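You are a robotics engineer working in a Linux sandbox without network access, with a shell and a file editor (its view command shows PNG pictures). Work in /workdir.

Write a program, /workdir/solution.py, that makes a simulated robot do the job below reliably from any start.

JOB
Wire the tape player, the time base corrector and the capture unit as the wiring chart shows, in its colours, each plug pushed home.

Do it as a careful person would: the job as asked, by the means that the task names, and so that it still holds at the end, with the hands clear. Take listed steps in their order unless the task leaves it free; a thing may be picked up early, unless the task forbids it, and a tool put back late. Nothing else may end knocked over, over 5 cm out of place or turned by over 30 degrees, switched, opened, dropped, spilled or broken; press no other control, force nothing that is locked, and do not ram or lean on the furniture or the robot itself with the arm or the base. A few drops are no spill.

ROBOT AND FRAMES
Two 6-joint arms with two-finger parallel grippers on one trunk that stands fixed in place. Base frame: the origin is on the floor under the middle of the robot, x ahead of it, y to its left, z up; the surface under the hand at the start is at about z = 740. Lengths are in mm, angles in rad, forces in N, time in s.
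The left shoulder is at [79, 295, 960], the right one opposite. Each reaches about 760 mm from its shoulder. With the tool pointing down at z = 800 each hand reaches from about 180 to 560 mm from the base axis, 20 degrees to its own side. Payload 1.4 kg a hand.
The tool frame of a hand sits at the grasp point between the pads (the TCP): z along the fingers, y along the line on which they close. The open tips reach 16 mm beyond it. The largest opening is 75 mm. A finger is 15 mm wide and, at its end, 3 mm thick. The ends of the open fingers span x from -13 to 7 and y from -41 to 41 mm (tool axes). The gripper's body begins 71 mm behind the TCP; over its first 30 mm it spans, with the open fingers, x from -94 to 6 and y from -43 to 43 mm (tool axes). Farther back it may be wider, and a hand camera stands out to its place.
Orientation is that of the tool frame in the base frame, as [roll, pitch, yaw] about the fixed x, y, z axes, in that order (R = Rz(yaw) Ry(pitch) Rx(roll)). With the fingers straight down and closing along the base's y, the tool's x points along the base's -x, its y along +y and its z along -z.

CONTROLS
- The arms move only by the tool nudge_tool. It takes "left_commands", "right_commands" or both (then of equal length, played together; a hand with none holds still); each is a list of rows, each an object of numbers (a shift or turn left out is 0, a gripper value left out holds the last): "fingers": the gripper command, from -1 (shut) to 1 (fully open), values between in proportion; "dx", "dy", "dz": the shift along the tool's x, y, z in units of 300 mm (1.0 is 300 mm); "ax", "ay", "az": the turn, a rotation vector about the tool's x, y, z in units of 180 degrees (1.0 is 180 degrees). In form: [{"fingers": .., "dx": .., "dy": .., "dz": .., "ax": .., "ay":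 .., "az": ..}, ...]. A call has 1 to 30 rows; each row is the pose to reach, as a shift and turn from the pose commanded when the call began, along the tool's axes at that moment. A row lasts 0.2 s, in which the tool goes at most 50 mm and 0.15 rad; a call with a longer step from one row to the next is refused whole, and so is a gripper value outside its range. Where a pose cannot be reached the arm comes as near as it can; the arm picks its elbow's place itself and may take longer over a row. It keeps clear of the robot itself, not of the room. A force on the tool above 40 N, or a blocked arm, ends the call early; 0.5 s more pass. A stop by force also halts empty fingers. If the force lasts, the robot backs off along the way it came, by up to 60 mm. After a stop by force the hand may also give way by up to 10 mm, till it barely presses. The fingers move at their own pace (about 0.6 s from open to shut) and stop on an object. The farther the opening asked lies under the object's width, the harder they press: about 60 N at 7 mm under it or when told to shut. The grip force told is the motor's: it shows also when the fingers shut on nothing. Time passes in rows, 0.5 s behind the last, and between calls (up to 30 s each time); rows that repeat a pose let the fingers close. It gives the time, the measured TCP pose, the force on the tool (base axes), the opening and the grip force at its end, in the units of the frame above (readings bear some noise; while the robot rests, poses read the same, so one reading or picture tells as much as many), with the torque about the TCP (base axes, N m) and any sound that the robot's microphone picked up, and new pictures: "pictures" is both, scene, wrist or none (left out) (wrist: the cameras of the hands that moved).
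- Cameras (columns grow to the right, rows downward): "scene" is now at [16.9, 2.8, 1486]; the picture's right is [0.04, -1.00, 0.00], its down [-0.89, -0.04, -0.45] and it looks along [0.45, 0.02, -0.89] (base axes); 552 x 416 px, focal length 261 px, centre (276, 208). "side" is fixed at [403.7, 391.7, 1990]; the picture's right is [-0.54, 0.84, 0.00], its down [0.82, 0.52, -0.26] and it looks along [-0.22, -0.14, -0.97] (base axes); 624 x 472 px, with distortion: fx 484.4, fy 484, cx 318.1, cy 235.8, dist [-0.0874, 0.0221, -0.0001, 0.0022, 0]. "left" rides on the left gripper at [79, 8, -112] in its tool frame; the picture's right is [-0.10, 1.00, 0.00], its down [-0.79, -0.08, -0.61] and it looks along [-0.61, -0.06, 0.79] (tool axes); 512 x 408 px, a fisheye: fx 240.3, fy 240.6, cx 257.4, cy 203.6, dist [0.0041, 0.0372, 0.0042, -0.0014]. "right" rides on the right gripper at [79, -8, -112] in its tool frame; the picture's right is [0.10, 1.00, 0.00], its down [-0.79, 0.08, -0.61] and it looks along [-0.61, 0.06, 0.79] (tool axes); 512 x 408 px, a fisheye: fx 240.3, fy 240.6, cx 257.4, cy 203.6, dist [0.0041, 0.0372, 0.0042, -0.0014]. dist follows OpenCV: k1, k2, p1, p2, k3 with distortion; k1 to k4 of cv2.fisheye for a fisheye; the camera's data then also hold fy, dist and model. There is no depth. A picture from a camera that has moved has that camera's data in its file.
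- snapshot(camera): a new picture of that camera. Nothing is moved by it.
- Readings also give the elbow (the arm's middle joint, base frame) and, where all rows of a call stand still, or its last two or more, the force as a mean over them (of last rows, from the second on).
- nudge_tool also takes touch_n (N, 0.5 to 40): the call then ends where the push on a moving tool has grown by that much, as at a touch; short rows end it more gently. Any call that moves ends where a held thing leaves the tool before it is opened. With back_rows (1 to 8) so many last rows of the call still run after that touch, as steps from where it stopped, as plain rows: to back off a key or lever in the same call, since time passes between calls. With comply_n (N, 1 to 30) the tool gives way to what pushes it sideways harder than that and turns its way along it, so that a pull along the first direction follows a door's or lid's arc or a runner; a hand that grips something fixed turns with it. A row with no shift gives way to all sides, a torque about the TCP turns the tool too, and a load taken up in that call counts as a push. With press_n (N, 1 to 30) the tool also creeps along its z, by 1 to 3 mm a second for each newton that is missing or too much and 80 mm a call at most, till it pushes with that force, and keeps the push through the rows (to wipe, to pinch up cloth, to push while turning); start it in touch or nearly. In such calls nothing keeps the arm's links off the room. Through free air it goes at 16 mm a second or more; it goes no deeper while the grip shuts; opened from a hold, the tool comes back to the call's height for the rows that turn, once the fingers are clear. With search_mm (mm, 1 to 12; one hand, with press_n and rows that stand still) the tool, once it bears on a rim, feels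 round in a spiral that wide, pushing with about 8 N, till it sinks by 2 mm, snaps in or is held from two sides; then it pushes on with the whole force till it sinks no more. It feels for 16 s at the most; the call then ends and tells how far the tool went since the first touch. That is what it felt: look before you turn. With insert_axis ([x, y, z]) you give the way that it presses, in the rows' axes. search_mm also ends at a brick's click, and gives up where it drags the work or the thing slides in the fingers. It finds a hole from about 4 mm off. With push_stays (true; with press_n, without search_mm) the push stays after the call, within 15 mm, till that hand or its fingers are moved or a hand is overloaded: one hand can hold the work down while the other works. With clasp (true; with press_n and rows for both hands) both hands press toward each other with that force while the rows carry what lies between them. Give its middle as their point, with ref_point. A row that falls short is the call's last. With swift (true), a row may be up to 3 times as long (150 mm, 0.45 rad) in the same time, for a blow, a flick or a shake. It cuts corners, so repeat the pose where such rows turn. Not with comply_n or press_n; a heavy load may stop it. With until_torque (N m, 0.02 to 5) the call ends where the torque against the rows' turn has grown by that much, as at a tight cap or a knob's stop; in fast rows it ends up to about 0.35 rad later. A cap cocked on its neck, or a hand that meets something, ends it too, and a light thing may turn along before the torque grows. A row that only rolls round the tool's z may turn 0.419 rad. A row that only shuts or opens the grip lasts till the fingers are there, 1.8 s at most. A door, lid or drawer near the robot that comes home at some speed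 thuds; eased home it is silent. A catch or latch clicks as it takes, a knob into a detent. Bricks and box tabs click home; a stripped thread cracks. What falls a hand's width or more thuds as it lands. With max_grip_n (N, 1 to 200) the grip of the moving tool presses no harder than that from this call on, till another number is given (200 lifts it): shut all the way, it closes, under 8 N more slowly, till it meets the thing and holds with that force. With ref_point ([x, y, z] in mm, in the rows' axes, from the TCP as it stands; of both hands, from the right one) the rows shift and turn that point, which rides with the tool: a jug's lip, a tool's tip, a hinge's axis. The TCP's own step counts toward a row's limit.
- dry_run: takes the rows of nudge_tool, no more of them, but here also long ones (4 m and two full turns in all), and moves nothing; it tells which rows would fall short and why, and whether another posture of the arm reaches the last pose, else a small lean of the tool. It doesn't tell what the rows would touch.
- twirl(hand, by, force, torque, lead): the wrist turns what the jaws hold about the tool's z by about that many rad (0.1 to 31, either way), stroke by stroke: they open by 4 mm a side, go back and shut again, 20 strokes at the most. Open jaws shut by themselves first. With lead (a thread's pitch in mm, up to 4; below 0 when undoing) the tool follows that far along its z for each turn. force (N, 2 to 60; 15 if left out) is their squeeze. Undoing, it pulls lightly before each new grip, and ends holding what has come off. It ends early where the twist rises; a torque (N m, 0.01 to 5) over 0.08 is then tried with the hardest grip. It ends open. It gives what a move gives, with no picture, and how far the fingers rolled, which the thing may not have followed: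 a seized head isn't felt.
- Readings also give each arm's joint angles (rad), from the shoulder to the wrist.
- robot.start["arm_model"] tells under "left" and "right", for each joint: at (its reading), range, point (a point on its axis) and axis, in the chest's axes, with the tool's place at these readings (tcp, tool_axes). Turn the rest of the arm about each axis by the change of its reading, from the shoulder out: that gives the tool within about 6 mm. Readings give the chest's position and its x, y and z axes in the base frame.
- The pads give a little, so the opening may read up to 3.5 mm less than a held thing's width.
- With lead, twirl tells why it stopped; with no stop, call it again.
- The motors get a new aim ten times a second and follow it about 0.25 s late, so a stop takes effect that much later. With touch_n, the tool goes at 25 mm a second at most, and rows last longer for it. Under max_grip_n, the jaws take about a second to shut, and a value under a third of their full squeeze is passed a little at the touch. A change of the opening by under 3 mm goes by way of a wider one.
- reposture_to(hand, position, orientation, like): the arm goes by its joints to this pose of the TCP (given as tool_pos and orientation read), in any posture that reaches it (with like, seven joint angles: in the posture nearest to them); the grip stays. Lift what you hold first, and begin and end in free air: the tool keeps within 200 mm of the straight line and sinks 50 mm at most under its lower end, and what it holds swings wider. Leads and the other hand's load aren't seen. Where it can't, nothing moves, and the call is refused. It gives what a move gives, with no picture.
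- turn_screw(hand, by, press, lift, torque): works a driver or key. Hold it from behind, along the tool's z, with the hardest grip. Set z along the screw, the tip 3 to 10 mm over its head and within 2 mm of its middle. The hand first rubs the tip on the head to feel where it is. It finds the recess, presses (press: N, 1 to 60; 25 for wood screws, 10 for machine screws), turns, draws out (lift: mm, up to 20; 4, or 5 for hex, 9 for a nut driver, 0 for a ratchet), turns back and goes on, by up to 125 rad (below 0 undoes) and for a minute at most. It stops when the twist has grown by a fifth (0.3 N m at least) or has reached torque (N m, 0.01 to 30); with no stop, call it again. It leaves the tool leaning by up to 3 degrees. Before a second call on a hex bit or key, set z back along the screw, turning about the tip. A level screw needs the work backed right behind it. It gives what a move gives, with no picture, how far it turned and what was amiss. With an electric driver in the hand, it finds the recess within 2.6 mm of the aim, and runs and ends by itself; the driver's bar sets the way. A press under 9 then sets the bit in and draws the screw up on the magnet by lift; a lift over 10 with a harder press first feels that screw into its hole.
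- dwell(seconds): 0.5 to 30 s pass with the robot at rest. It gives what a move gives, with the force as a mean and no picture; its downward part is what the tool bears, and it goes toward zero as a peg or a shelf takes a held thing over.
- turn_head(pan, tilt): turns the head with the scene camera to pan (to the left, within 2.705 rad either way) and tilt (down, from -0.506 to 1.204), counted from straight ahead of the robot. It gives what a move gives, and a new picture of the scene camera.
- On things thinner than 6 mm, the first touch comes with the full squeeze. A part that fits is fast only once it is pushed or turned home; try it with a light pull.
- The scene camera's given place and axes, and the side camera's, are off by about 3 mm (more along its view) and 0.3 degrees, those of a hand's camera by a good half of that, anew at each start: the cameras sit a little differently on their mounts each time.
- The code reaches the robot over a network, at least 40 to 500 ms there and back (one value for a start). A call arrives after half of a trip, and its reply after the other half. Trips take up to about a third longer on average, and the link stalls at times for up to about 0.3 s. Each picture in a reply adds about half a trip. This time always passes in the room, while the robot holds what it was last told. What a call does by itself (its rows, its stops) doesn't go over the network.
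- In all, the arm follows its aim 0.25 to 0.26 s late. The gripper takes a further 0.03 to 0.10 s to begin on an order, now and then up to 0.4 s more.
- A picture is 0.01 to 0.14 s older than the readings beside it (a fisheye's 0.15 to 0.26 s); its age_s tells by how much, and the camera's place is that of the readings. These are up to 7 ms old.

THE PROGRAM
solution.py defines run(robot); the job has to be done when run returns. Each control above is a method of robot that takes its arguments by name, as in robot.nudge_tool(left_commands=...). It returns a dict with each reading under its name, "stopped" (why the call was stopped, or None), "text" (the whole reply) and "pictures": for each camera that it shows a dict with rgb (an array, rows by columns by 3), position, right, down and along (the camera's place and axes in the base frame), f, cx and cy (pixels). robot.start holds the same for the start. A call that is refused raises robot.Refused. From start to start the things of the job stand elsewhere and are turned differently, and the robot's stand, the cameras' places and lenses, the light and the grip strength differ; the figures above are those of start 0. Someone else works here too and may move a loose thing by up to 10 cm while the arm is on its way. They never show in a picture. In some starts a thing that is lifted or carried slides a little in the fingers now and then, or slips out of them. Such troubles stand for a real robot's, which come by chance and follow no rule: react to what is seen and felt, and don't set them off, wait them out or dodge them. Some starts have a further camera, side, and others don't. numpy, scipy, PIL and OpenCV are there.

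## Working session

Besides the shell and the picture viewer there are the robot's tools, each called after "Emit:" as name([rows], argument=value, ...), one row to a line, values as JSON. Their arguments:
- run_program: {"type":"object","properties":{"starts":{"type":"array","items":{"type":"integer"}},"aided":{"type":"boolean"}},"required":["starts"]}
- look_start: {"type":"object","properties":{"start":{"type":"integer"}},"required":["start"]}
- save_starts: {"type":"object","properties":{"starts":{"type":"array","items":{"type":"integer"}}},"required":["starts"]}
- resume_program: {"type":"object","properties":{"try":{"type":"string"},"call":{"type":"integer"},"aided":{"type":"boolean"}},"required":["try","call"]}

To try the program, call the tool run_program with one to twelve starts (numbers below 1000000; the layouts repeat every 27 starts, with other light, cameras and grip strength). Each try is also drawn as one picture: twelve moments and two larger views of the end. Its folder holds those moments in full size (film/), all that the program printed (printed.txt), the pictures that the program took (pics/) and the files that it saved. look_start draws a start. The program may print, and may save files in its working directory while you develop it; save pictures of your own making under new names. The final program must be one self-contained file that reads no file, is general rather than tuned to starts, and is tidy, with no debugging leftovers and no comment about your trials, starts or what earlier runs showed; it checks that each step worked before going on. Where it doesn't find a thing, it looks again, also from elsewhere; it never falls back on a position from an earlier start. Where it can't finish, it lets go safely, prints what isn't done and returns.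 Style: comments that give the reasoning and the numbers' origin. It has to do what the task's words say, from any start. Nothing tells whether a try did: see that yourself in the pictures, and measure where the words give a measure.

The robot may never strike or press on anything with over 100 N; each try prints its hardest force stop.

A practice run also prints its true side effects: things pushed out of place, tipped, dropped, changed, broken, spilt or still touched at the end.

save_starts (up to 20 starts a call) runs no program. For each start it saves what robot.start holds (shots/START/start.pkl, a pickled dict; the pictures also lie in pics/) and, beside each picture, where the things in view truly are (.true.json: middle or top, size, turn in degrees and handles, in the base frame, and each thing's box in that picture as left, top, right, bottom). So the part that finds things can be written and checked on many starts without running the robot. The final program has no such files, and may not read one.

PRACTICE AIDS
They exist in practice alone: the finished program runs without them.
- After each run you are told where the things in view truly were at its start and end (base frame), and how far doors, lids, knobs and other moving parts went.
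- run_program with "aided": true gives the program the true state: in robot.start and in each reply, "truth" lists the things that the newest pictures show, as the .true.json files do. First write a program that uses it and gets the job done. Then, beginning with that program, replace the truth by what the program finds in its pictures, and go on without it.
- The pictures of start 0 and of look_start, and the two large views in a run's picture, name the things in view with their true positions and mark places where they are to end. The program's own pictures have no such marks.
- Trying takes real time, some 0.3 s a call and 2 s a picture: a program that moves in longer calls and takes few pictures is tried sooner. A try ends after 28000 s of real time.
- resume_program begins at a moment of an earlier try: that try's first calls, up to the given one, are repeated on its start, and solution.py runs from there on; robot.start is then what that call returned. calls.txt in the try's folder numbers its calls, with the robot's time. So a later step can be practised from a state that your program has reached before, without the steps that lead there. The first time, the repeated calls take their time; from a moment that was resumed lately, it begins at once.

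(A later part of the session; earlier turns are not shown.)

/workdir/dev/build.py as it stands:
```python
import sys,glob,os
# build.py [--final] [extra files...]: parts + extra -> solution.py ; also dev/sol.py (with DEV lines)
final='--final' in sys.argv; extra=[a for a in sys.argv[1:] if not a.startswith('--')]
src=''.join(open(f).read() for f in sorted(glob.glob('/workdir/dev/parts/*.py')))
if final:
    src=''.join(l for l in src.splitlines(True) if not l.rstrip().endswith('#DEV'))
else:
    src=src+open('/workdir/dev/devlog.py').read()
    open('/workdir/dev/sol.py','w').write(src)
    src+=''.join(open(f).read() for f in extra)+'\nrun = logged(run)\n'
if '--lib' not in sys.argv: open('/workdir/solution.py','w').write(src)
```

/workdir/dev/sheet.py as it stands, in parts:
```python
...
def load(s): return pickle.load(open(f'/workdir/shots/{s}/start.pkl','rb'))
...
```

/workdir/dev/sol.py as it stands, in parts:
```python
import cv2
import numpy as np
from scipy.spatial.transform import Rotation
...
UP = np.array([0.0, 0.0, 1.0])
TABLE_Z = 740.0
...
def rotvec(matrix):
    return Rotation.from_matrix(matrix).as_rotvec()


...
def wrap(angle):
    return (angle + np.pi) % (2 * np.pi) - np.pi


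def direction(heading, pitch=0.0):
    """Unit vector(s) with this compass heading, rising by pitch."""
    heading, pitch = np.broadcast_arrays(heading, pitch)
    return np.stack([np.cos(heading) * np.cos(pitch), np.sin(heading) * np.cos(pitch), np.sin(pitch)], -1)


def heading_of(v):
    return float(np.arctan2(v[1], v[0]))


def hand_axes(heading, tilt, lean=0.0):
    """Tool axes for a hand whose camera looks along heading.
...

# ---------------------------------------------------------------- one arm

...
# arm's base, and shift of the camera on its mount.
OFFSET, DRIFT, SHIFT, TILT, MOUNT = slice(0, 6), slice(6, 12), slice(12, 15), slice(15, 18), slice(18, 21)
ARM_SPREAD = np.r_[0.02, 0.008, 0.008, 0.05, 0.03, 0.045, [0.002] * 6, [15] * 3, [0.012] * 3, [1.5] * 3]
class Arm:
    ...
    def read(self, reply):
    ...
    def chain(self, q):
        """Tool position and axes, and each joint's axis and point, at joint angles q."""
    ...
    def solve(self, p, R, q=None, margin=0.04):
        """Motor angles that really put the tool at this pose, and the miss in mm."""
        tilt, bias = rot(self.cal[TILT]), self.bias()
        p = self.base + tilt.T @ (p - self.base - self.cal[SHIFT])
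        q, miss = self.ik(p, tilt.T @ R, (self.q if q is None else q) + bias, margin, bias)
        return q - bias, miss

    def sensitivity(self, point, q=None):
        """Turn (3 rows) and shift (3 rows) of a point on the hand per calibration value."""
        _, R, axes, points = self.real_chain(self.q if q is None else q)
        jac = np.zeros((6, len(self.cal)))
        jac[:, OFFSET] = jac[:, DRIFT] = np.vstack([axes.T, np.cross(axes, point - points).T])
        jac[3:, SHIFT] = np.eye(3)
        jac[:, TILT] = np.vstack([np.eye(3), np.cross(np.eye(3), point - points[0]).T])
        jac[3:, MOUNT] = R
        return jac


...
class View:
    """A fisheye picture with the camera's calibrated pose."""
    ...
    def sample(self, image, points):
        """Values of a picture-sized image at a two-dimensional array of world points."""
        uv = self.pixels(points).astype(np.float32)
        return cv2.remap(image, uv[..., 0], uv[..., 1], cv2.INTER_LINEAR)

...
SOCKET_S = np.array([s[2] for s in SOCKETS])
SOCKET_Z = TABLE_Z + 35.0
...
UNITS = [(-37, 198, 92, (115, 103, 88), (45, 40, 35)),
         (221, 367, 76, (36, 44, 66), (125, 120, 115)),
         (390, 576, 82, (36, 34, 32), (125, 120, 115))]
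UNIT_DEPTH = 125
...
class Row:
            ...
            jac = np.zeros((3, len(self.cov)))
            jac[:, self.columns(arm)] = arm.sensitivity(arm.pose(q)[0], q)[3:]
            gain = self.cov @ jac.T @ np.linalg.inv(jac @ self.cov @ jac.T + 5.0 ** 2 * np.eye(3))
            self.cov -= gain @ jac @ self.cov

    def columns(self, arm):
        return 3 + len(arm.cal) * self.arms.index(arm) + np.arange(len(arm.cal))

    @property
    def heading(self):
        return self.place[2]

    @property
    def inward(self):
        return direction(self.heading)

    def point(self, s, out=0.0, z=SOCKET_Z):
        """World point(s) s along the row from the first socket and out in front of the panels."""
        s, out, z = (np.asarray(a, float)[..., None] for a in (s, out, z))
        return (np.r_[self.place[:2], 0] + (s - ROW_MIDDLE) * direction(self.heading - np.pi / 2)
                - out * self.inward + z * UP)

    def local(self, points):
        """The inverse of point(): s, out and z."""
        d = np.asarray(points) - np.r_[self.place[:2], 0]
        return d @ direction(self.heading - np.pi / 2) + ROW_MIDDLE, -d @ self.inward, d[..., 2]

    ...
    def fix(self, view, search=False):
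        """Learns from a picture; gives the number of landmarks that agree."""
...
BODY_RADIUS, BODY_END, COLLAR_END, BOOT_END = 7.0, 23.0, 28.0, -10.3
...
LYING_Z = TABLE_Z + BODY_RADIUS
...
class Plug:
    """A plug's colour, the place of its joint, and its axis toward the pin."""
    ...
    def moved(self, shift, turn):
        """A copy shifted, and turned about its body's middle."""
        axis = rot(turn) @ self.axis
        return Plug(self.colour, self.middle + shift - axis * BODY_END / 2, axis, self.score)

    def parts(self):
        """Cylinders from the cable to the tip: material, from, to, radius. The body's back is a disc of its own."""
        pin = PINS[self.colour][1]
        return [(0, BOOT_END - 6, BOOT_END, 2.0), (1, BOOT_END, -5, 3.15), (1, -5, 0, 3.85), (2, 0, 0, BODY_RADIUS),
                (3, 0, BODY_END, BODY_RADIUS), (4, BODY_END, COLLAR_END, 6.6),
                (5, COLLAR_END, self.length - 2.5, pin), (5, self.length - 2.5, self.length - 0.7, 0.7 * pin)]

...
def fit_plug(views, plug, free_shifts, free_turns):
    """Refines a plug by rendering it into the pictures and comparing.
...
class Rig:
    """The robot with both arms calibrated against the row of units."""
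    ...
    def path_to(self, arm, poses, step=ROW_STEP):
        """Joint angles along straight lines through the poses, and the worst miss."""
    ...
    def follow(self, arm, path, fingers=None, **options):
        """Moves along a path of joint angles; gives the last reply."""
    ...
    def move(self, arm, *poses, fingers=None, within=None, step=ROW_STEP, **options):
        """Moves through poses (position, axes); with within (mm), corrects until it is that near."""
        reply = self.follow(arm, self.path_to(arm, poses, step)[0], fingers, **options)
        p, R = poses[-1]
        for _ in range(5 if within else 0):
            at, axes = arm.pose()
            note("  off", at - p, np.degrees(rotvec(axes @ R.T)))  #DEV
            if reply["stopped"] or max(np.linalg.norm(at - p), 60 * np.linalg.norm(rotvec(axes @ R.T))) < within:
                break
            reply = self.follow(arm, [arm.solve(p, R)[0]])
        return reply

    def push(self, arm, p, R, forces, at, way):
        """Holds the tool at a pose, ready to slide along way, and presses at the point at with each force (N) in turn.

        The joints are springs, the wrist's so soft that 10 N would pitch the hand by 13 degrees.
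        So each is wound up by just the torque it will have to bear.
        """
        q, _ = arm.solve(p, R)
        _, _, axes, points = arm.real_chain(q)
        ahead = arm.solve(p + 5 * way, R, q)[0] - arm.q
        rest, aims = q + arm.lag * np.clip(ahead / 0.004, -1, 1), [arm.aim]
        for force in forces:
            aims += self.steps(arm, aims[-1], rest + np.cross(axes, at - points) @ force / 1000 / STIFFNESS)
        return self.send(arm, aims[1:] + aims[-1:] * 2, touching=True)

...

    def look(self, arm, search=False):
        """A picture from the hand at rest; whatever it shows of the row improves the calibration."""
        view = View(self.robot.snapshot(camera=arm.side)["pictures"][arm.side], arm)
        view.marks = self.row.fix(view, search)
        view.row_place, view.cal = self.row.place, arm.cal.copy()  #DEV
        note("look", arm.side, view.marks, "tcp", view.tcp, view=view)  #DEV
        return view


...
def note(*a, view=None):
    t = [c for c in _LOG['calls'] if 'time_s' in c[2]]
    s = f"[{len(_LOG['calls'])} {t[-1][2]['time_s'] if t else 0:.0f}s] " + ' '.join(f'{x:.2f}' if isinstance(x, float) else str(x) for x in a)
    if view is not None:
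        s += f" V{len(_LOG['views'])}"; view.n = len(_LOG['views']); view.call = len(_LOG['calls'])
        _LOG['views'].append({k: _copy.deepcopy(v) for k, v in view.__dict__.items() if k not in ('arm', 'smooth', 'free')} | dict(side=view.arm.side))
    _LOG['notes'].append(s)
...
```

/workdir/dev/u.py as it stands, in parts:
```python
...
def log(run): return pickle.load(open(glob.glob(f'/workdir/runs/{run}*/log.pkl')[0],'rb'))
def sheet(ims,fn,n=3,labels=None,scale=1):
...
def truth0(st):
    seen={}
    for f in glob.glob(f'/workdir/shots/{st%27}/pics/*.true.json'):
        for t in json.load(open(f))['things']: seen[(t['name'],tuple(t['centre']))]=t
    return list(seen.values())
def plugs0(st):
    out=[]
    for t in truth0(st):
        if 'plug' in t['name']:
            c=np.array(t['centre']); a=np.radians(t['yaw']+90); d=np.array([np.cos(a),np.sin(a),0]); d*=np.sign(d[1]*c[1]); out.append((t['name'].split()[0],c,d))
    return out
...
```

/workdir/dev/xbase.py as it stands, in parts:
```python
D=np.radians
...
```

View /workdir/dev/v/a.png

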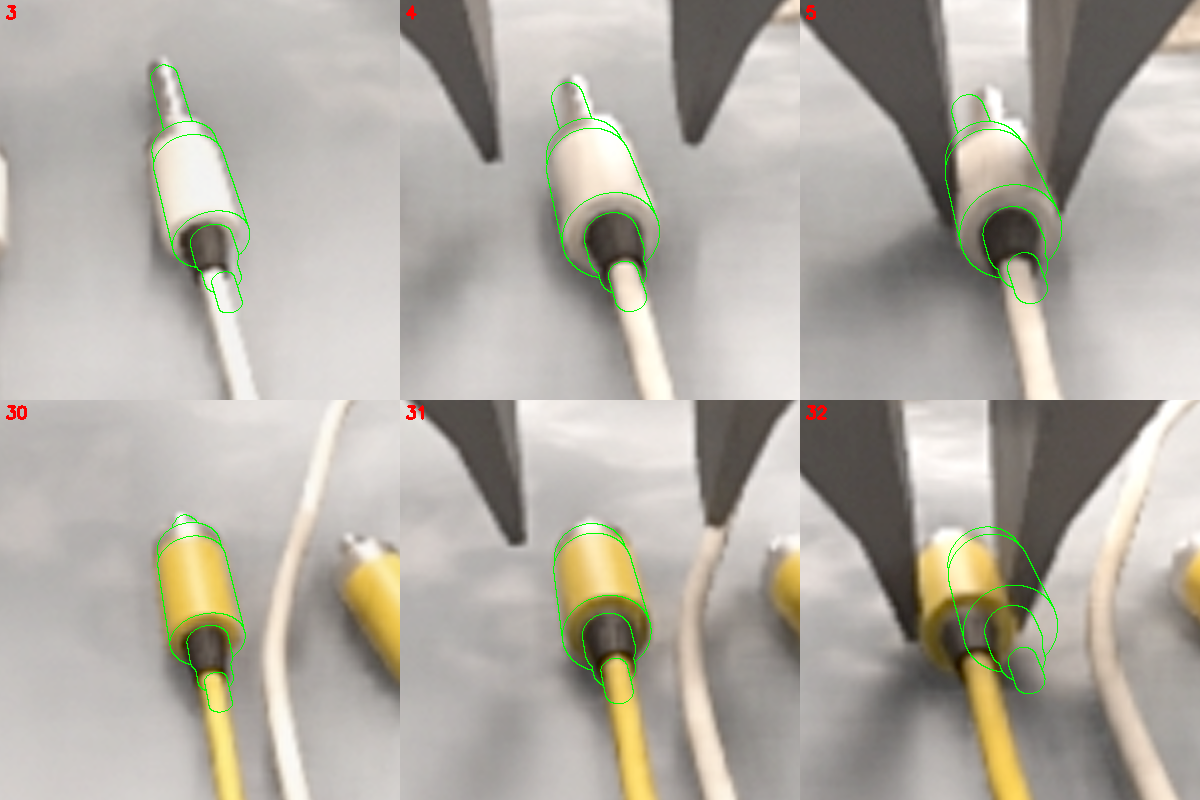

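```bash
cd /workdir/dev
ls ../shots/4/pics; python - <<'E'
from u import *
t=truth0(1)
for x in t: print({k:x[k] for k in x if k!='box'})
ims=[];lab=[]
for st in (1,4,16,8,21,13):
    f=glob.glob(f'/workdir/shots/{st}/pics/*side.png') or glob.glob(f'/workdir/shots/{st}/pics/*scene.png')
    ims.append(cv2.imread(f[0])[:,:,::-1]); lab.append(st)
sheet(ims,'a.png',3,lab)
E
```

```text
000_left.json
000_left.png
000_left.true.json
000_right.json
000_right.png
000_right.true.json
000_scene.json
000_scene.png
000_scene.true.json
000_side.json
000_side.png
000_side.true.json
{'name': 'white lead', 'centre': [395.0, 85.0, 743.0], 'corners': [[420.0, -58.0, 746.0], [451.0, -51.0, 743.0], [372.0, 248.0, 747.0], [331.0, 230.0, 747.0]], 'top_z': 747.0}
{'name': 'white plug', 'centre': [323.0, 261.0, 747.0], 'size': [14.0, 14.0, 68.0], 'yaw': -166.0, 'tilt': 90, 'foot_top_z': [739.0, 755.0]}
{'name': 'white plug', 'centre': [363.0, 278.0, 747.0], 'size': [14.0, 14.0, 68.0], 'yaw': -164.0, 'tilt': 90, 'foot_top_z': [739.0, 755.0]}
{'name': 'red lead', 'centre': [452.0, -186.0, 745.0], 'corners': [[451.0, -342.0, 747.0], [490.0, -347.0, 747.0], [453.0, -41.0, 746.0], [424.0, -44.0, 743.0]], 'top_z': 748.0}
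{'name': 'red plug', 'centre': [454.0, -374.0, 747.0], 'size': [14.0, 14.0, 68.0], 'yaw': -175.0, 'tilt': 90, 'foot_top_z': [739.0, 755.0]}
{'name': 'red plug', 'centre': [492.0, -378.0, 747.0], 'size': [14.0, 14.0, 68.0], 'yaw': -176.0, 'tilt': 90, 'foot_top_z': [739.0, 755.0]}
{'name': 'yellow lead', 'centre': [508.0, 123.0, 743.0], 'corners': [[519.0, 46.0, 744.0], [529.0, 227.0, 747.0], [490.0, 213.0, 747.0], [480.0, 49.0, 743.0]], 'top_z': 747.0}
{'name': 'yellow plug', 'centre': [482.0, 233.0, 747.0], 'size': [14.0, 14.0, 48.0], 'yaw': -175.0, 'tilt': 90, 'foot_top_z': [740.0, 754.0]}
{'name': 'yellow plug', 'centre': [522.0, 247.0, 747.0], 'size': [14.0, 14.0, 48.0], 'yaw': 37.0, 'tilt': 90, 'foot_top_z': [740.0, 754.0]}
{'name': 'yellow lead', 'centre': [422.0, -248.0, 743.0], 'corners': [[381.0, -340.0, 747.0], [486.0, -188.0, 746.0], [464.0, -168.0, 742.0], [345.0, -318.0, 747.0]], 'top_z': 747.0}
{'name': 'yellow plug', 'centre': [332.0, -335.0, 747.0], 'size': [14.0, 14.0, 48.0], 'yaw': 142.0, 'tilt': 90, 'foot_top_z': [739.0, 755.0]}
{'name': 'yellow plug', 'centre': [370.0, -359.0, 747.0], 'size': [14.0, 14.0, 48.0], 'yaw': 150.0, 'tilt': 90, 'foot_top_z': [739.0, 755.0]}
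{'name': 'wiring chart', 'centre': [434.0, 634.0, 873.0], 'size': [420.0, 193.0, 265.0], 'yaw': -78.0, 'tilt': 0, 'foot_top_z': [740.0, 1005.0]}
```

View /workdir/dev/v/a.png

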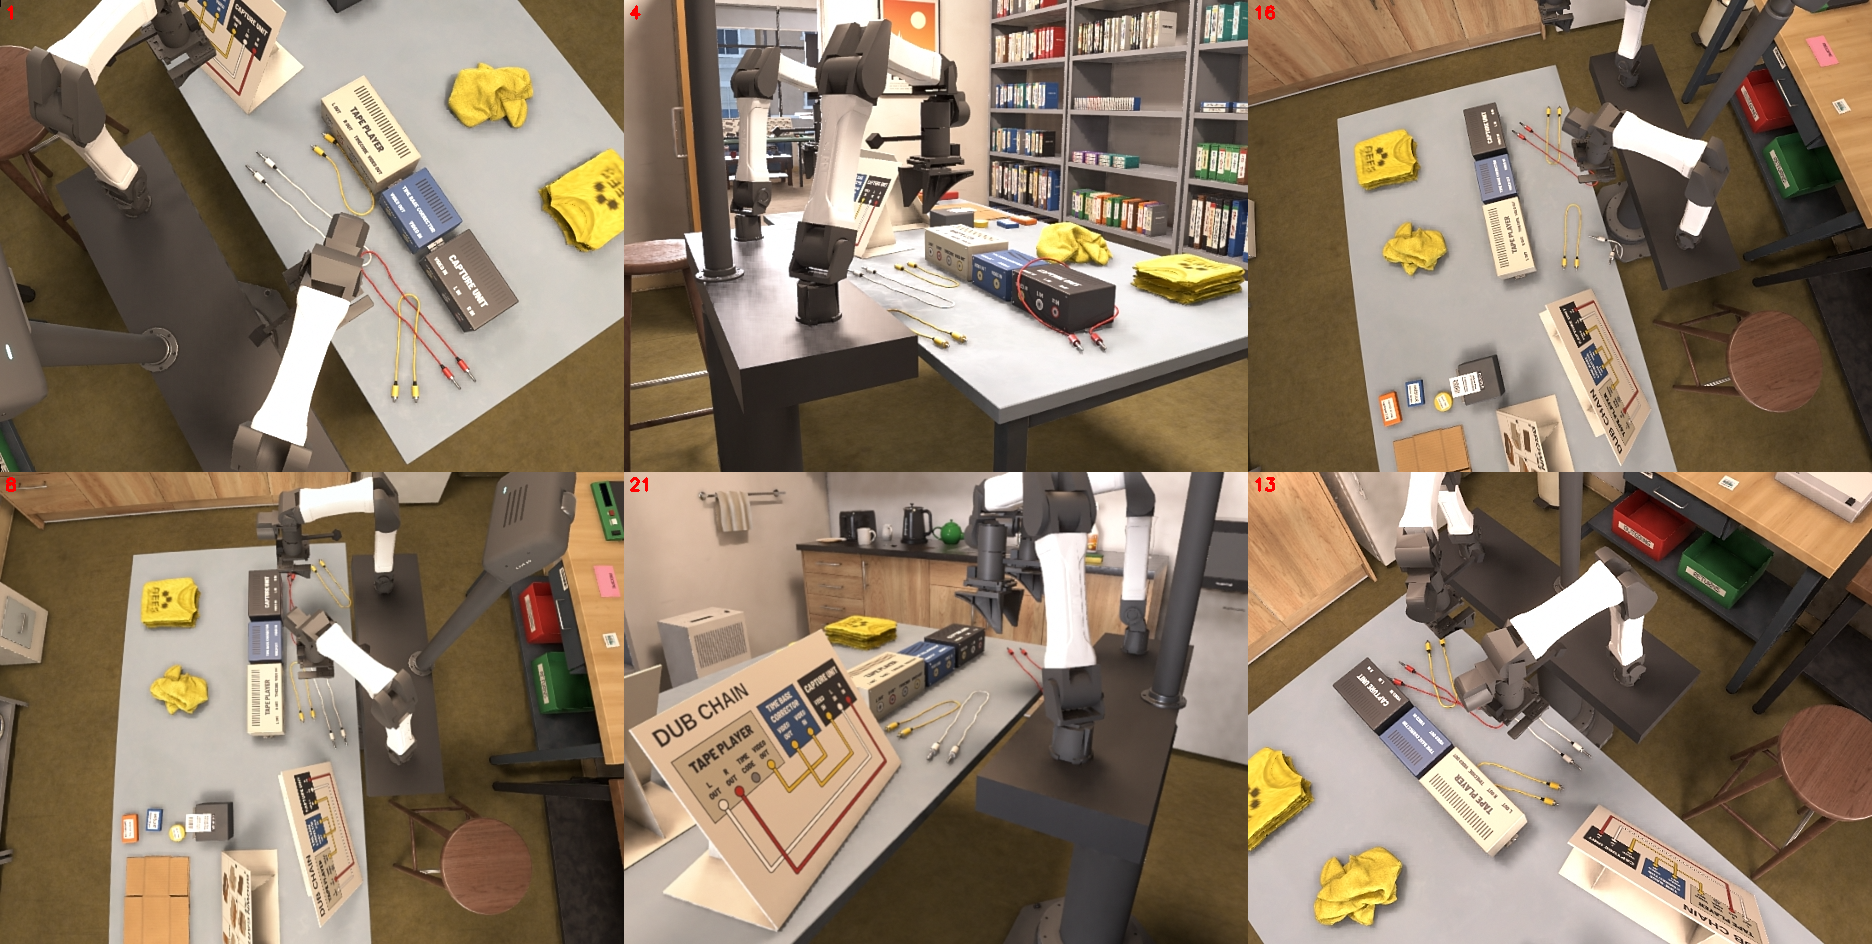

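```bash
cd /workdir/dev; python - <<'E'
from u import *
import pickle
for st in range(27):
    T=truth0(st); c=[t for t in T if 'chart' in t['name']]
    print(st,[ (n[0],int(c_[0]),int(c_[1]),int(np.degrees(np.arctan2(d[1],d[0])))) for n,c_,d in plugs0(st)], c[0]['centre'][:2] if c else '', c[0]['yaw'] if c else '')
print(sorted({t['name'] for st in range(27) for t in truth0(st)}))
s=pickle.load(open('/workdir/shots/0/start.pkl','rb')); m=s['arm_model']['left']; print(np.round(m['range'],2).tolist(), np.round(m['point']).tolist(), m['tcp'], np.round(m['axis'],2).tolist(), m['at'])
E
ls *.pkl; cat r1.py | head -30
```

```text
0 [('w', 213, 368, 103), ('w', 255, 374, 104), ('r', 286, -145, -102), ('r', 327, -155, -108), ('y', 303, 267, 88), ('y', 340, 249, 104), ('y', 312, -365, -62), ('y', 352, -353, -81)]  
1 [('w', 323, 261, 104), ('w', 363, 278, 106), ('r', 454, -374, -85), ('r', 492, -378, -86), ('y', 482, 233, 95), ('y', 522, 247, 127), ('y', 332, -335, -127), ('y', 370, -359, -120)] [434.0, 634.0] -78.0
2 [('w', 247, 358, 131), ('w', 272, 309, 11), ('r', 389, -245, -69), ('r', 431, -245, -121), ('y', 408, 332, 82), ('y', 446, 314, 56), ('y', 362, -334, -99), ('y', 403, -343, -107)]  
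3 [('w', 252, 217, 85), ('w', 292, 220, 83), ('r', 446, -451, -36), ('r', 479, -425, -86), ('y', 386, 220, 62), ('y', 423, 201, 61), ('y', 318, -401, -70), ('y', 358, -392, -84)]  
4 [('w', 316, 265, 97), ('w', 356, 275, 99), ('r', 517, -356, -112), ('r', 558, -372, -113), ('y', 436, 260, 118), ('y', 478, 267, 92), ('y', 300, -239, -54), ('y', 341, -232, -85)] [434.0, 634.0] -78.0
5 [('w', 277, 251, 75), ('w', 318, 250, 66), ('r', 404, -282, -20), ('r', 439, -307, -125), ('y', 360, 340, 68), ('y', 397, 319, 56), ('y', 227, -169, -126), ('y', 262, -192, -117)]  
6 [('w', 304, 273, 77), ('w', 346, 269, 79), ('r', 400, -171, -147), ('r', 442, -168, -121), ('y', 444, 232, 117), ('y', 485, 239, 91), ('y', 356, -325, -83), ('y', 398, -331, -109)]  
7 [('w', 269, 127, 103), ('w', 309, 141, 105), ('r', 390, -336, -65), ('r', 428, -314, -103), ('y', 376, 174, 133), ('y', 414, 192, 107), ('y', 278, -398, -105), ('y', 317, -419, -113)]  
8 [('w', 224, 225, 95), ('w', 265, 235, 99), ('r', 386, -434, -106), ('r', 396, -453, -117), ('y', 333, 140, 118), ('y', 374, 148, 91), ('y', 271, -478, -51), ('y', 307, -457, -66)]  
9 [('w', 318, 337, 97), ('w', 360, 345, 101), ('r', 421, -123, -89), ('r', 463, -131, -88), ('y', 445, 262, 64), ('y', 483, 239, 69), ('y', 427, -292, -120), ('y', 462, -315, -127)]  
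10 [('w', 277, 305, 76), ('w', 319, 300, 79), ('r', 411, -250, -106), ('r', 449, -267, -117), ('y', 376, 373, 101), ('y', 417, 362, 65), ('y', 322, -278, -94), ('y', 363, -287, -109)]  
11 [('w', 270, 279, 93), ('w', 311, 286, 95), ('r', 424, -435, -134), ('r', 465, -437, -96), ('y', 354, 246, 118), ('y', 396, 253, 91), ('y', 258, -358, -79), ('y', 299, -356, -93)]  
12 [('w', 272, 386, 79), ('w', 312, 374, 80), ('r', 376, -157, -63), ('r', 413, -135, -57), ('y', 395, 250, 66), ('y', 437, 238, 66), ('y', 264, -138, -104), ('y', 292, -147, -100)]  
13 [('w', 258, 328, 85), ('w', 300, 332, 89), ('r', 419, -204, -81), ('r', 471, -195, -71), ('y', 374, 347, 132), ('y', 413, 365, 106), ('y', 291, -199, -118), ('y', 333, -213, -122)]  
14 [('w', 270, 201, 104), ('w', 308, 220, 109), ('r', 397, -383, -100), ('r', 437, -395, -107), ('y', 430, 301, 111), ('y', 472, 304, 85), ('y', 393, -462, -93), ('y', 434, -470, -107)]  
15 [('w', 275, 327, 81), ('w', 310, 293, 96), ('r', 411, -303, -114), ('r', 447, -324, -136), ('y', 294, 240, 85), ('y', 336, 243, 89), ('y', 305, -354, -69), ('y', 346, -344, -84)]  
16 [('w', 285, 283, 80), ('w', 308, 205, 125), ('r', 448, -275, -54), ('r', 481, -250, -51), ('y', 400, 270, 90), ('y', 440, 257, 63), ('y', 311, -309, -127), ('y', 351, -320, -111)]  
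17 [('w', 215, 168, 98), ('w', 256, 179, 100), ('r', 426, -500, -95), ('r', 461, -477, -61), ('y', 319, 246, 114), ('y', 361, 251, 88), ('y', 288, -463, -45), ('y', 322, -438, -59)]  
18 [('w', 254, 202, 89), ('w', 297, 199, 94), ('r', 365, -327, -77), ('r', 407, -317, -74), ('y', 402, 202, 89), ('y', 442, 189, 63), ('y', 366, -518, -91), ('y', 407, -522, -98)]  
19 [('w', 324, 175, 98), ('w', 364, 172, 95), ('r', 393, -255, -76), ('r', 447, -233, -63), ('y', 434, 255, 82), ('y', 474, 243, 102), ('y', 318, -258, -149), ('y', 356, -243, -82)]  
20 [('w', 256, 315, 84), ('w', 298, 316, 85), ('r', 422, -304, -105), ('r', 461, -318, -123), ('y', 362, 360, 115), ('y', 403, 365, 89), ('y', 260, -230, -69), ('y', 299, -215, -69)]  
21 [('w', 310, 233, 95), ('w', 351, 241, 97), ('r', 420, -461, -52), ('r', 460, -444, -52), ('y', 446, 202, 104), ('y', 487, 194, 68), ('y', 309, -453, -72), ('y', 325, -436, -77)]  
22 [('w', 256, 180, 41), ('w', 262, 148, 39), ('r', 432, -418, -108), ('r', 471, -404, -74), ('y', 366, 214, 127), ('y', 406, 228, 101), ('y', 273, -254, -64), ('y', 311, -235, -64)]  
23 [('w', 216, 310, 77), ('w', 258, 306, 80), ('r', 374, -328, -117), ('r', 409, -351, -130), ('y', 305, 319, 101), ('y', 347, 313, 74), ('y', 218, -175, -109), ('y', 256, -193, -123)]  
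24 [('w', 305, 358, 84), ('w', 347, 358, 85), ('r', 418, -239, -86), ('r', 459, -234, -88), ('y', 442, 175, 92), ('y', 483, 168, 83), ('y', 382, -379, -113), ('y', 419, -398, -121)] [427.0, 643.0] -78.0
25 [('w', 210, 350, 79), ('w', 252, 347, 81), ('r', 424, -389, -102), ('r', 462, -371, -68), ('y', 303, 241, 95), ('y', 342, 227, 59), ('y', 212, -233, -73), ('y', 253, -227, -88)]  
26 [('w', 314, 212, 75), ('w', 354, 201, 75), ('r', 427, -282, -131), ('r', 464, -301, -131), ('y', 426, 317, 109), ('y', 468, 318, 83), ('y', 325, -228, -98), ('y', 365, -239, -112)]  
['red lead', 'red plug', 'white lead', 'white plug', 'wiring chart', 'yellow lead', 'yellow plug']
[[-2.58, 3.02], [-1.54, 2.06], [0.0, 0.0], [0.03, 3.05], [-1.54, 1.54], [0.03, 3.11], [-2.06, 2.06]] [[60.0, 300.0, -41.0], [80.0, 295.0, 0.0], [80.0, 295.0, 0.0], [121.0, 286.0, 261.0], [366.0, 227.0, 269.0], [406.0, 218.0, 195.0], [368.0, 227.0, 159.0]] [326.1, 228.4, 27.6] [[0.0, 0.0, -1.0], [0.23, 0.97, 0.0], [0.0, 0.0, 0.0], [0.23, 0.97, 0.0], [0.23, 0.97, 0.0], [0.97, -0.23, 0.02], [-0.02, -0.01, 1.0]] [0.23353, 0.16179, 0.0, 1.61722, 1.34687, 1.5804, 0.22201]
ba0.pkl
ba1.pkl
ba2.pkl
from u import *
import sol
S=pickle.load(open('../shots/0/start.pkl','rb')); a=sol.Arm(S,'left'); D=np.radians
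def ok(p,h,t,lean=0):
    q=np.array([-np.arctan2(p[1]-300,p[0]-60),.5,2.0,.7,1.57,0]); q[5]=np.clip(h+q[0],-2,2)
    q,m=a.ik(np.array(p,float),sol.hand_axes(h,D(t),lean),q,0.08); return m<1,q
print('left arm: heading range at tilt 35, z=758')
for y in (450,350,250,150,50,-50,-150,-250):
    s=f'{y:5d} '
    for x in (200,280,360,440,520):
        H=[h for h in range(-180,181,10) if ok([x,y,758],D(h),35)[0]]
        s+=f'{str((H[0],H[-1],len(H)==(H[-1]-H[0])//10+1)) if H else "-":22s}'
    print(s)
print('socket reach (min y) at z=786')
for x in (400,440,480,520,545):
    Y=[y for y in range(-400,400,10) if ok([x,y,786],0,35)[0]]
    print(x,Y[0],ok([x,Y[0]+30,786],0,35)[1], min(y for y in range(-400,400,10) if ok([x,y,786],0,35,D(-25))[0]))
```

```bash
cd /workdir/dev; 
sed -i 's/OFFSET, DRIFT, SHIFT, TILT, MOUNT = slice(0, 6), slice(6, 12), slice(12, 15), slice(15, 18), slice(18, 21)/OFFSET, DRIFT, SHIFT, TILT, MOUNT = slice(0, 6), slice(6, 12), slice(12, 15), slice(15, 18), slice(18, 21)/' parts/10_arm.py
python - <<'E'
import re
p='/workdir/dev/parts/10_arm.py'; s=open(p).read()
s=s.replace('''    def sensitivity(self, point, q=None):''','''    def reaches(self, p, R, margin):
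        """Whether the tool can take this pose with every joint margin (rad) inside its range."""
        bearing = heading_of(p - self.base)
        twist = wrap(stance_of(R)[0] - bearing)
        if abs(twist) > self.limits[5, 1] + 0.6:
            return False
        seed = np.array([-self.sign * bearing, 0.5, 2.0, 0.7, 1.57, self.sign * np.clip(twist, -2, 2)])
        return self.solve(p, R, seed, margin)[1] < 1

    def sensitivity(self, point, q=None):''')
s=s.replace('''# ---------------------------------------------------------------- one arm''','''def stance_of(axes):
    """The inverse of hand_axes()."""
    heading, lean, pitch = Rotation.from_matrix(axes * [-1, 1, -1]).as_euler("ZXY")
    return np.array([heading, -pitch, lean])


# ---------------------------------------------------------------- one arm''')
s=s.replace('''import cv2
''','''from collections import namedtuple
from itertools import product

import cv2
''',1)
open(p,'w').write(s)
p='/workdir/dev/parts/40_plug.py'; s=open(p).read()
s=s.replace('''    def parts(self):''','''    def relative_to(self, p, R):
        """The same plug in the axes of a tool at this pose."""
        return Plug(self.colour, (self.joint - p) @ R, self.axis @ R)

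    def carried_to(self, p, R):
        """The inverse of relative_to()."""
        return Plug(self.colour, p + R @ self.joint, R @ self.axis)

    def parts(self):''')
s=s.replace('''    @property
    def heading(self):''','''    @property
    def tip(self):
        return self.at(self.length)

    @property
    def heading(self):''')
s+='''

def fit_lying(view, plug):
    return fit_plug([view], plug, [[3, 0, 0], [0, 3, 0]], [0.1 * UP])


def triangulate(high, low, plug):
    """A plug's pose from two pictures taken at different heights, and how far (mm) they disagree."""
    for _ in range(2):
        fits = [fit_lying(view, plug) for view in (high, low)]
        # Each fit slides along its line of sight if the assumed height changes.
        slopes = [(fit.middle - view.eye) / (fit.middle[2] - view.eye[2]) for fit, view in zip(fits, (high, low))]
        closing, gap = slopes[0] - slopes[1], fits[1].middle - fits[0].middle
        rise = closing @ gap / (closing @ closing)
        plug = fits[1].moved(rise * slopes[1], wrap(fits[0].heading - fits[1].heading) * UP)
    return plug, np.linalg.norm(gap - rise * closing)
'''
open(p,'w').write(s)
p='/workdir/dev/parts/50_rig.py'; s=open(p).read()
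s=s.replace('''    def look(self, arm, search=False):
        """A picture from the hand at rest; whatever it shows of the row improves the calibration."""
        view = View(self.robot.snapshot(camera=arm.side)["pictures"][arm.side], arm)
        view.marks = self.row.fix(view, search)''','''    def look(self, arm, calibrate=True, search=False):
        """A picture from the hand at rest; whatever it shows of the row improves the calibration."""
        view = View(self.robot.snapshot(camera=arm.side)["pictures"][arm.side], arm)
        view.marks = self.row.fix(view, search) if calibrate else 0''')
s=s.replace('''            reply = self.follow(arm, [arm.solve(p, R)[0]])''','''            reply = self.follow(arm, [arm.solve(p, R)[0]], **options)''')
s=s.replace('''    def push(self,''','''    def travel(self, arm, p, R, fingers=None, held=None):
        """Goes up, across and down to a pose, by the lowest way that keeps clear of everything."""
        p0, R0 = arm.pose()
        outline = hand_outline(max(arm.width, fingers or 0), held)
        ends = np.array([stance_of(R0), stance_of(R)])
        for stance, at in zip(ends, (p0, p)):  # the hand must turn the way that its last joint can
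            bearing = heading_of(at - arm.base)
            stance[0] = bearing + wrap(stance[0] - bearing)
        best = None
        for height, detour in product((810, 860, 910, 1030), (False, True)):
            first, last = (np.r_[at[:2], max(at[2], height)] for at in (p0, p))
            middle = (first + last) / 2
            if detour:  # through the free strip between the robot and the row
                middle[:2] = 340, 0.6 * middle[1]
            path, miss = self.path_to(arm, [(first, R0), (middle, hand_axes(*ends.mean(0))), (last, R), (p, R)])
            aloft = [pose for pose in map(arm.pose, path) if pose[0][2] > height - 15]
            room = min([clearance(self.row, *pose, outline) for pose in aloft], default=0)
            merit = min(room, 15) - max(miss - 15, 0) / 3
            if best is None or merit > best[0] + 3:
                best = merit, path
                note("  way", height, detour, "room", room, "miss", miss)  #DEV
            if merit > 12:
                break
        return self.follow(arm, best[1], fingers)

    def push(self,''')
open(p,'w').write(s)
E
cat > parts/45_room.py <<'E'


# ---------------------------------------------------------------- room for the hand

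PLATE_X, PLATE_Z = 170.0, 838.0  # front and top of the plate that carries the arms, as dry_run reports them
CHART = (-900, -125, -400, 185, 1005)  # the chart stands left of the row; a box as in clearance(), with 20 mm to spare
TABLE_FRONT, TABLE_RIGHT = 255.0, 730.0  # the table's edges: in front of the row, and along it


def hand_outline(opening, held=None):
    """Points on the hand, and on the plug in it, in tool axes."""
    h = opening / 2
    # Cross-sections (z, from x, to x, half width) of gripper, camera and wrist, from the pictures.
    solids = [[(-101, -94, 30, 45), (-71, -94, 6, 45), (-50, -68, 6, min(h + 25, 45)), (-23, -40, 6, h + 14),
               (-5, -27, 6, h + 6), (16, -13, 7, h + 3)],
              [(-135, 60, 100, 35), (-90, 60, 100, 35)],
              [(-260, -85, 5, 45), (-101, -85, 5, 45)]]
    points = [] if held is None else list(held.at(np.linspace(BOOT_END, held.length, 5)))
    for sections in map(np.array, solids):
        for z in np.linspace(sections[0, 0], sections[-1, 0], 11):
            x0, x1, half = (np.interp(z, sections[:, 0], column) for column in sections.T[1:])
            points += product(np.linspace(x0, x1, 5), (-half, 0, half), [z])
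    return np.array(points)


def clearance(row, p, R, outline):
    """Least distance (mm) of the outline from the robot's plate, the chart, the units and the plugs in them."""
    points = p + outline @ R.T
    s, out, z = row.local(points)
    boxes = [CHART] + [(s0, s1, -UNIT_DEPTH, 0, TABLE_Z + height) for s0, s1, height, _, _ in UNITS]
    boxes += [(SOCKET_S[i] - 8, SOCKET_S[i] + 8, 0, 55, SOCKET_Z + 8) for i in row.plugged]
    gaps = [np.max([s0 - s, s - s1, back - out, out - front, z - top], 0) for s0, s1, back, front, top in boxes]
    return min(np.min(gaps), np.maximum(points[:, 0] - PLATE_X, z - PLATE_Z).min())


def on_open_table(row, points):
    """Which of these places are table that a loose plug can lie on."""
    s, out, _ = row.local(points)
    beside = (s < UNITS[0][0] - 8) | (s > UNITS[-1][1] + 8)
    return (((out > 4) | beside & (out > -UNIT_DEPTH)) & (out < TABLE_FRONT + 15) & (s < TABLE_RIGHT)
            & ((s > CHART[1] - 15) | (out > CHART[3] - 15)) & (s > CHART[1] - 120) & (points[..., 0] > PLATE_X))


class Clutter:
    """A map of where a picture shows cables or plugs on the table."""

    STEP, CORNER = 2.0, np.array([200.0, -400.0])

    def __init__(self, view):
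        y, x = np.meshgrid(np.arange(400) * self.STEP + self.CORNER[1], np.arange(200) * self.STEP + self.CORNER[0])
        places = np.stack([x, y, np.full_like(x, TABLE_Z + 2)], -1)
        top = view.sample(view.rgb, places)
        contrast = np.abs(np.log((top + 10.0) / (cv2.medianBlur(top, 21) + 10.0))).max(2)
        self.map = np.where(view.sample(view.free, places) > 0.9, np.clip(contrast / 0.1 - 0.8, 0, 1), 0.12)

    def around(self, plug):
        """How much of the table is covered where the plug would lie and the fingers would land."""
        along, across = np.meshgrid(np.arange(-14, plug.length, 2.0), np.arange(-22, 23, 2.0))
        places = plug.at(along) + across[..., None] * np.cross(UP, plug.axis)
        i, j = np.clip((places[..., :2] - self.CORNER) / self.STEP, 0, np.array(self.map.shape) - 1).astype(int).T
        return self.map[i, j].mean()


# ---------------------------------------------------------------- choosing a grasp

# A plug is put in with the fingers this far from upright. Steeper, and the gripper's
# front would meet the panel; flatter, and the camera would come near the table.
PLUG_TILT = np.radians(35)
OPENING = 28.0


class Grasp(namedtuple("Grasp", "arm turn tilt lean")):
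    """A way to take a plug: the hand's heading less the plug's, and the hand's tilt and lean."""

    @property
    def can_insert(self):
        return abs(self.turn) < 1 and self.tilt == PLUG_TILT

    def pose(self, plug, opening=OPENING):
        """The tool's pose with the pads on the plug's body and a fingertip at the level of its underside."""
        R = hand_axes(plug.heading + self.turn, self.tilt, self.lean)
        # For plugging in, hold the body's rear part, so that the collar stands out beyond the fingertips.
        point = plug.at(7.5 if self.can_insert else BODY_END / 2)
        drop = 5.5 * abs(R[2, 0]) + (opening / 2 + 3) * abs(R[2, 1])  # of the lowest corner, below the tip's middle
        return point - R @ [1, 0, 16 - (BODY_RADIUS - 0.5 - drop) / -R[2, 2]], R


class Planner:
    """Chooses how to take a plug, and where to put it down if no hand can plug it in from there.

    The last joint turns only 118 degrees either way, and the long leads cross from one
    arm's reach to the other's; so many plugs have to be laid down once on their way.
    """

    def __init__(self, rig):
        self.row, self.arms = rig.row, list(rig.arms.values())
        self.outline = hand_outline(OPENING)

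    def allows(self, grasp, plug, strict=True):
        """Whether the hand can come down on the plug this way; strict leaves a reserve for errors."""
        p, R = grasp.pose(plug)
        margin, room = (0.10, 6) if strict else (0.04, 1)
        return (min(clearance(self.row, p + rise * UP, R, self.outline) for rise in (0, 40, 80)) > room
                and grasp.arm.reaches(p, R, margin) and grasp.arm.reaches(p + 90 * UP, R, 0.0))

    def leans(self, socket):
        """For each arm that reaches the socket, the least lean with which it does; the best arm first."""
        found = {}
        place = self.row.point(SOCKET_S[socket])
        for lean, arm in product(np.radians([0, 12, 24]), sorted(self.arms, key=lambda a: -a.sign * place[1])):
            R = hand_axes(self.row.heading, PLUG_TILT, -arm.sign * lean)
            if arm not in found and all(arm.reaches(place + 11 * UP - out * self.row.inward, R, 0.15) for out in (15, 90)):
                found[arm] = -arm.sign * lean
        return found

    def direct(self, plug, arms, turns=(0, -6, 6, -12, 12)):
        """A grasp after which one of these arms can put the plug in, or None."""
        grasps = (Grasp(arm, turn, PLUG_TILT, 0.0) for turn in np.radians(turns) for arm in arms)
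        return next((grasp for grasp in grasps if self.allows(grasp, plug)), None)

    def any_grasps(self, plug):
        """All ways to take the plug, the plainest first."""
        grasps = []
        for lean, turn in ((0, 0), (0, -12), (0, 12), (20, 0), (-20, 0), (30, 0), (-30, 0)):
            for tilt, flip, arm in product((15, 0, 35), (0, 180), self.arms):
                grasp = Grasp(arm, *np.radians([flip + turn, tilt, lean]))
                known = any(g.arm is arm and g.tilt == grasp.tilt and abs(g.turn - grasp.turn) < 1 for g in grasps)
                if not known and self.allows(grasp, plug):
                    grasps.append(grasp)
        return grasps

    def resting_place(self, colour, grasps, socket, clutter):
        """One of the grasps, and a free place where it can lay the plug for a direct grasp; or None."""
        goal, arms, spots = self.row.point(SOCKET_S[socket], 130), list(self.leans(socket)), []
        for out, y, heading in product((75, 100, 125, 150, 175), np.arange(-240, 241, 20), np.radians([0, -20, 20, -45, 45])):
            joint = self.row.point(self.row.local([0, y, 0])[0], out, LYING_Z)
            spot = Plug(colour, joint, direction(self.row.heading + heading))
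            if self.row.local(spot.tip)[1] > 25:
                spots.append((12 * clutter.around(spot) + np.linalg.norm(joint - goal) / 300 + 0.3 * abs(heading), spot))
        second_best = None
        for _, spot in sorted(spots, key=lambda s: s[0]):
            # It may come to rest a little turned, or pulled back by its cable.
            likely = [spot.moved(-8 * self.row.inward, turn * UP) for turn in (-0.2, 0.2)]
            good = all(self.direct(plug, arms, (0,)) for plug in likely)
            if good or second_best is None:
                for grasp in grasps:
                    if self.allows(grasp._replace(turn=round(grasp.turn / np.pi) * np.pi, lean=0.0), spot):
                        if good:
                            return grasp, spot
                        second_best = grasp, spot
                        break
        return second_best

    def plan(self, plug, socket, clutter):
        """A grasp and the place to lay the plug down (None: plug it in); or None if it can't be taken."""
        grasp = self.direct(plug, list(self.leans(socket)))
        if grasp:
            return grasp, None
        grasps = self.any_grasps(plug)
        return self.resting_place(plug.colour, grasps, socket, clutter) if grasps else None
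E
cat > r2.py <<'E'
# offline planner test on the saved starts
from u import *
import sol,time,sys
from sol import *
class Rb: pass
class NoC:
    def around(s,p): return 0
rows={}
if os.path.exists('rows.pkl'): rows=pickle.load(open('rows.pkl','rb'))
for st in (map(int,sys.argv[1:]) if len(sys.argv)>1 else range(27)):
    rb=Rb(); rb.start=pickle.load(open(f'../shots/{st}/start.pkl','rb')); rig=Rig(rb)
    if st not in rows:
        n=[rig.row.fix(View(rb.start['pictures'][s],rig.arms[s]),True) for s in ('left','right')]
        if max(n)==0: print(st,'no row'); continue
        rows[st]=rig.row.place.copy(); pickle.dump(rows,open('rows.pkl','wb')); rig=Rig(rb)
    rig.row.place=rows[st]; P=Planner(rig); out=[]; t=time.time()
    for k,(n,c,d) in enumerate(plugs0(st)):
        pl=Plug(n,c-d*(13.6 if n=='yellow' else 23.4),d); pl.joint[2]=747
        left=c[1]>0; so={'white':(0,7),'red':(8,1),'yellow':(3,5) if left else (6,4)}[n][k%2]
        r=P.plan(pl,so,NoC())
        if r is None: out.append(f'{n[0]}{so}:NONE'); continue
        g,sp=r; tag=f'{n[0]}{so}:{g.arm.side[0].upper()}'
        if sp is not None:
            tag+='(%d,%d,%d)>%d,%d,%d'%(*np.round(np.degrees(g[1:])),*sp.joint[:2],np.degrees(sp.heading))+('' if P.direct(sp,list(P.leans(so))) else '!!')
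        out.append(tag)
    print(st,rows[st][:2].round(),'%.0f'%np.degrees(rows[st][2]),'%.0fs'%(time.time()-t),' '.join(out),flush=True)
E
python build.py --lib; timeout 500 python r2.py 0 1 2 3 4 5 6 7 8
```

```text
0 [443.  42.] 1 1s w0:L(0,35,20)>338,247,-43 w7:L r8:L r1:L y3:R y5:R y6:R y4:R
1 no row
2 [476.  45.] -0 1s w0:L(-12,15,0)>351,238,0 w7:L(0,0,0)>350,-81,0 r8:R r1:L(0,15,30)>351,238,0 y3:L y5:L(0,35,-20)>350,-21,0 y6:R y4:R
3 no row
4 no row
5 no row
6 no row
7 [ 474. -104.] 4 1s w0:R w7:R r8:R r1:R(12,15,0)>360,102,3 y3:R(0,15,-30)>367,3,3 y5:R(0,15,-20)>353,-177,3 y6:R y4:R
8 [ 423. -110.] -1 2s w0:R w7:R r8:R(0,15,20)>345,-246,-46 r1:R(0,0,0)>302,114,-1!! y3:R y5:R y6:R(-12,15,0)>345,-226,-1 y4:R
```

```bash
cd /workdir/dev; cat > x7.py <<'E'
def run(robot):
    rig=Rig(robot); D=np.radians; a=rig.arms['left']
    rig.move(rig.arms['right'],(np.array([230,-400,1040.]),hand_axes(0,0)))
    rig.move(a,(np.array([380,200,930.]),hand_axes(0,0)),fingers=28)
    p0,R0=a.chain(a.aim)[:2]; out=[]
    for y,h,t,l in [(200,0,35,0),(200,-45,35,0),(200,-70,35,0),(200,-90,35,0),(350,45,35,0),(350,70,35,0),(350,90,35,0),(200,0,15,0),(200,-45,15,0),(200,-90,15,0),(350,90,15,0),(200,0,0,0),(200,-45,0,0),(200,-90,0,0),(350,90,0,0),(350,90,35,20),(350,90,15,20),(200,-90,35,-20),(-50,0,35,0),(0,-60,35,0),(200,0,8,0)]:
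        R=hand_axes(D(h),D(t),D(l)); xs=np.linspace(350,150,26); rows=[]
        for p in [np.array([380,y,900.]),np.array([360,y,757.])]+[np.array([x,y,757.]) for x in xs]:
            rows.append(dict(zip(("dx","dy","dz","ax","ay","az"),np.r_[R0.T@(p-p0)/300,rotvec(R0.T@R)/np.pi].tolist())))
        note('CASE',y,h,t,l); r=robot.dry_run(left_commands=rows)
    note(list(r.keys()))
E
python build.py x7.py
```

```text
(no output)
```

Emit:
run_program(starts=[0])

```text
start 0: the program ran to its end; ended at 16 s after 23 calls; force stops 0; side effects: none; picture: runs/012_start0/film.png
truly, at the start (base frame, mm): white lead middle [275.0, 184.0, 744.0]; white plug middle [213.0, 368.0, 747.0], turned 13.0 degrees; white plug middle [255.0, 374.0, 747.0], turned 14.0 degrees; red lead middle [344.0, 38.0, 743.0]; red plug middle [286.0, -145.0, 747.0], turned -12.0 degrees; red plug middle [327.0, -155.0, 747.0], turned 162.0 degrees; yellow lead middle [315.0, 137.0, 743.0]; yellow plug middle [303.0, 267.0, 747.0], turned -2.0 degrees; yellow plug middle [340.0, 249.0, 747.0], turned -166.0 degrees; yellow lead middle [296.0, -243.0, 743.0]; yellow plug middle [312.0, -365.0, 747.0], turned 28.0 degrees; yellow plug middle [352.0, -353.0, 747.0], turned -171.0 degrees
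truly, at the end (base frame, mm): white lead middle [275.0, 184.0, 744.0]; white plug middle [213.0, 368.0, 747.0], turned 13.0 degrees; white plug middle [255.0, 374.0, 747.0], turned 14.0 degrees; red lead middle [344.0, 38.0, 743.0]; red plug middle [286.0, -145.0, 747.0], turned -12.0 degrees; red plug middle [327.0, -155.0, 747.0], turned 162.0 degrees; yellow lead middle [315.0, 137.0, 743.0]; yellow plug middle [303.0, 267.0, 747.0], turned -2.0 degrees; yellow plug middle [340.0, 249.0, 747.0], turned -166.0 degrees; yellow lead middle [296.0, -243.0, 743.0]; yellow plug middle [312.0, -365.0, 747.0], turned 28.0 degrees; yellow plug middle [352.0, -353.0, 747.0], turned -171.0 degrees
```

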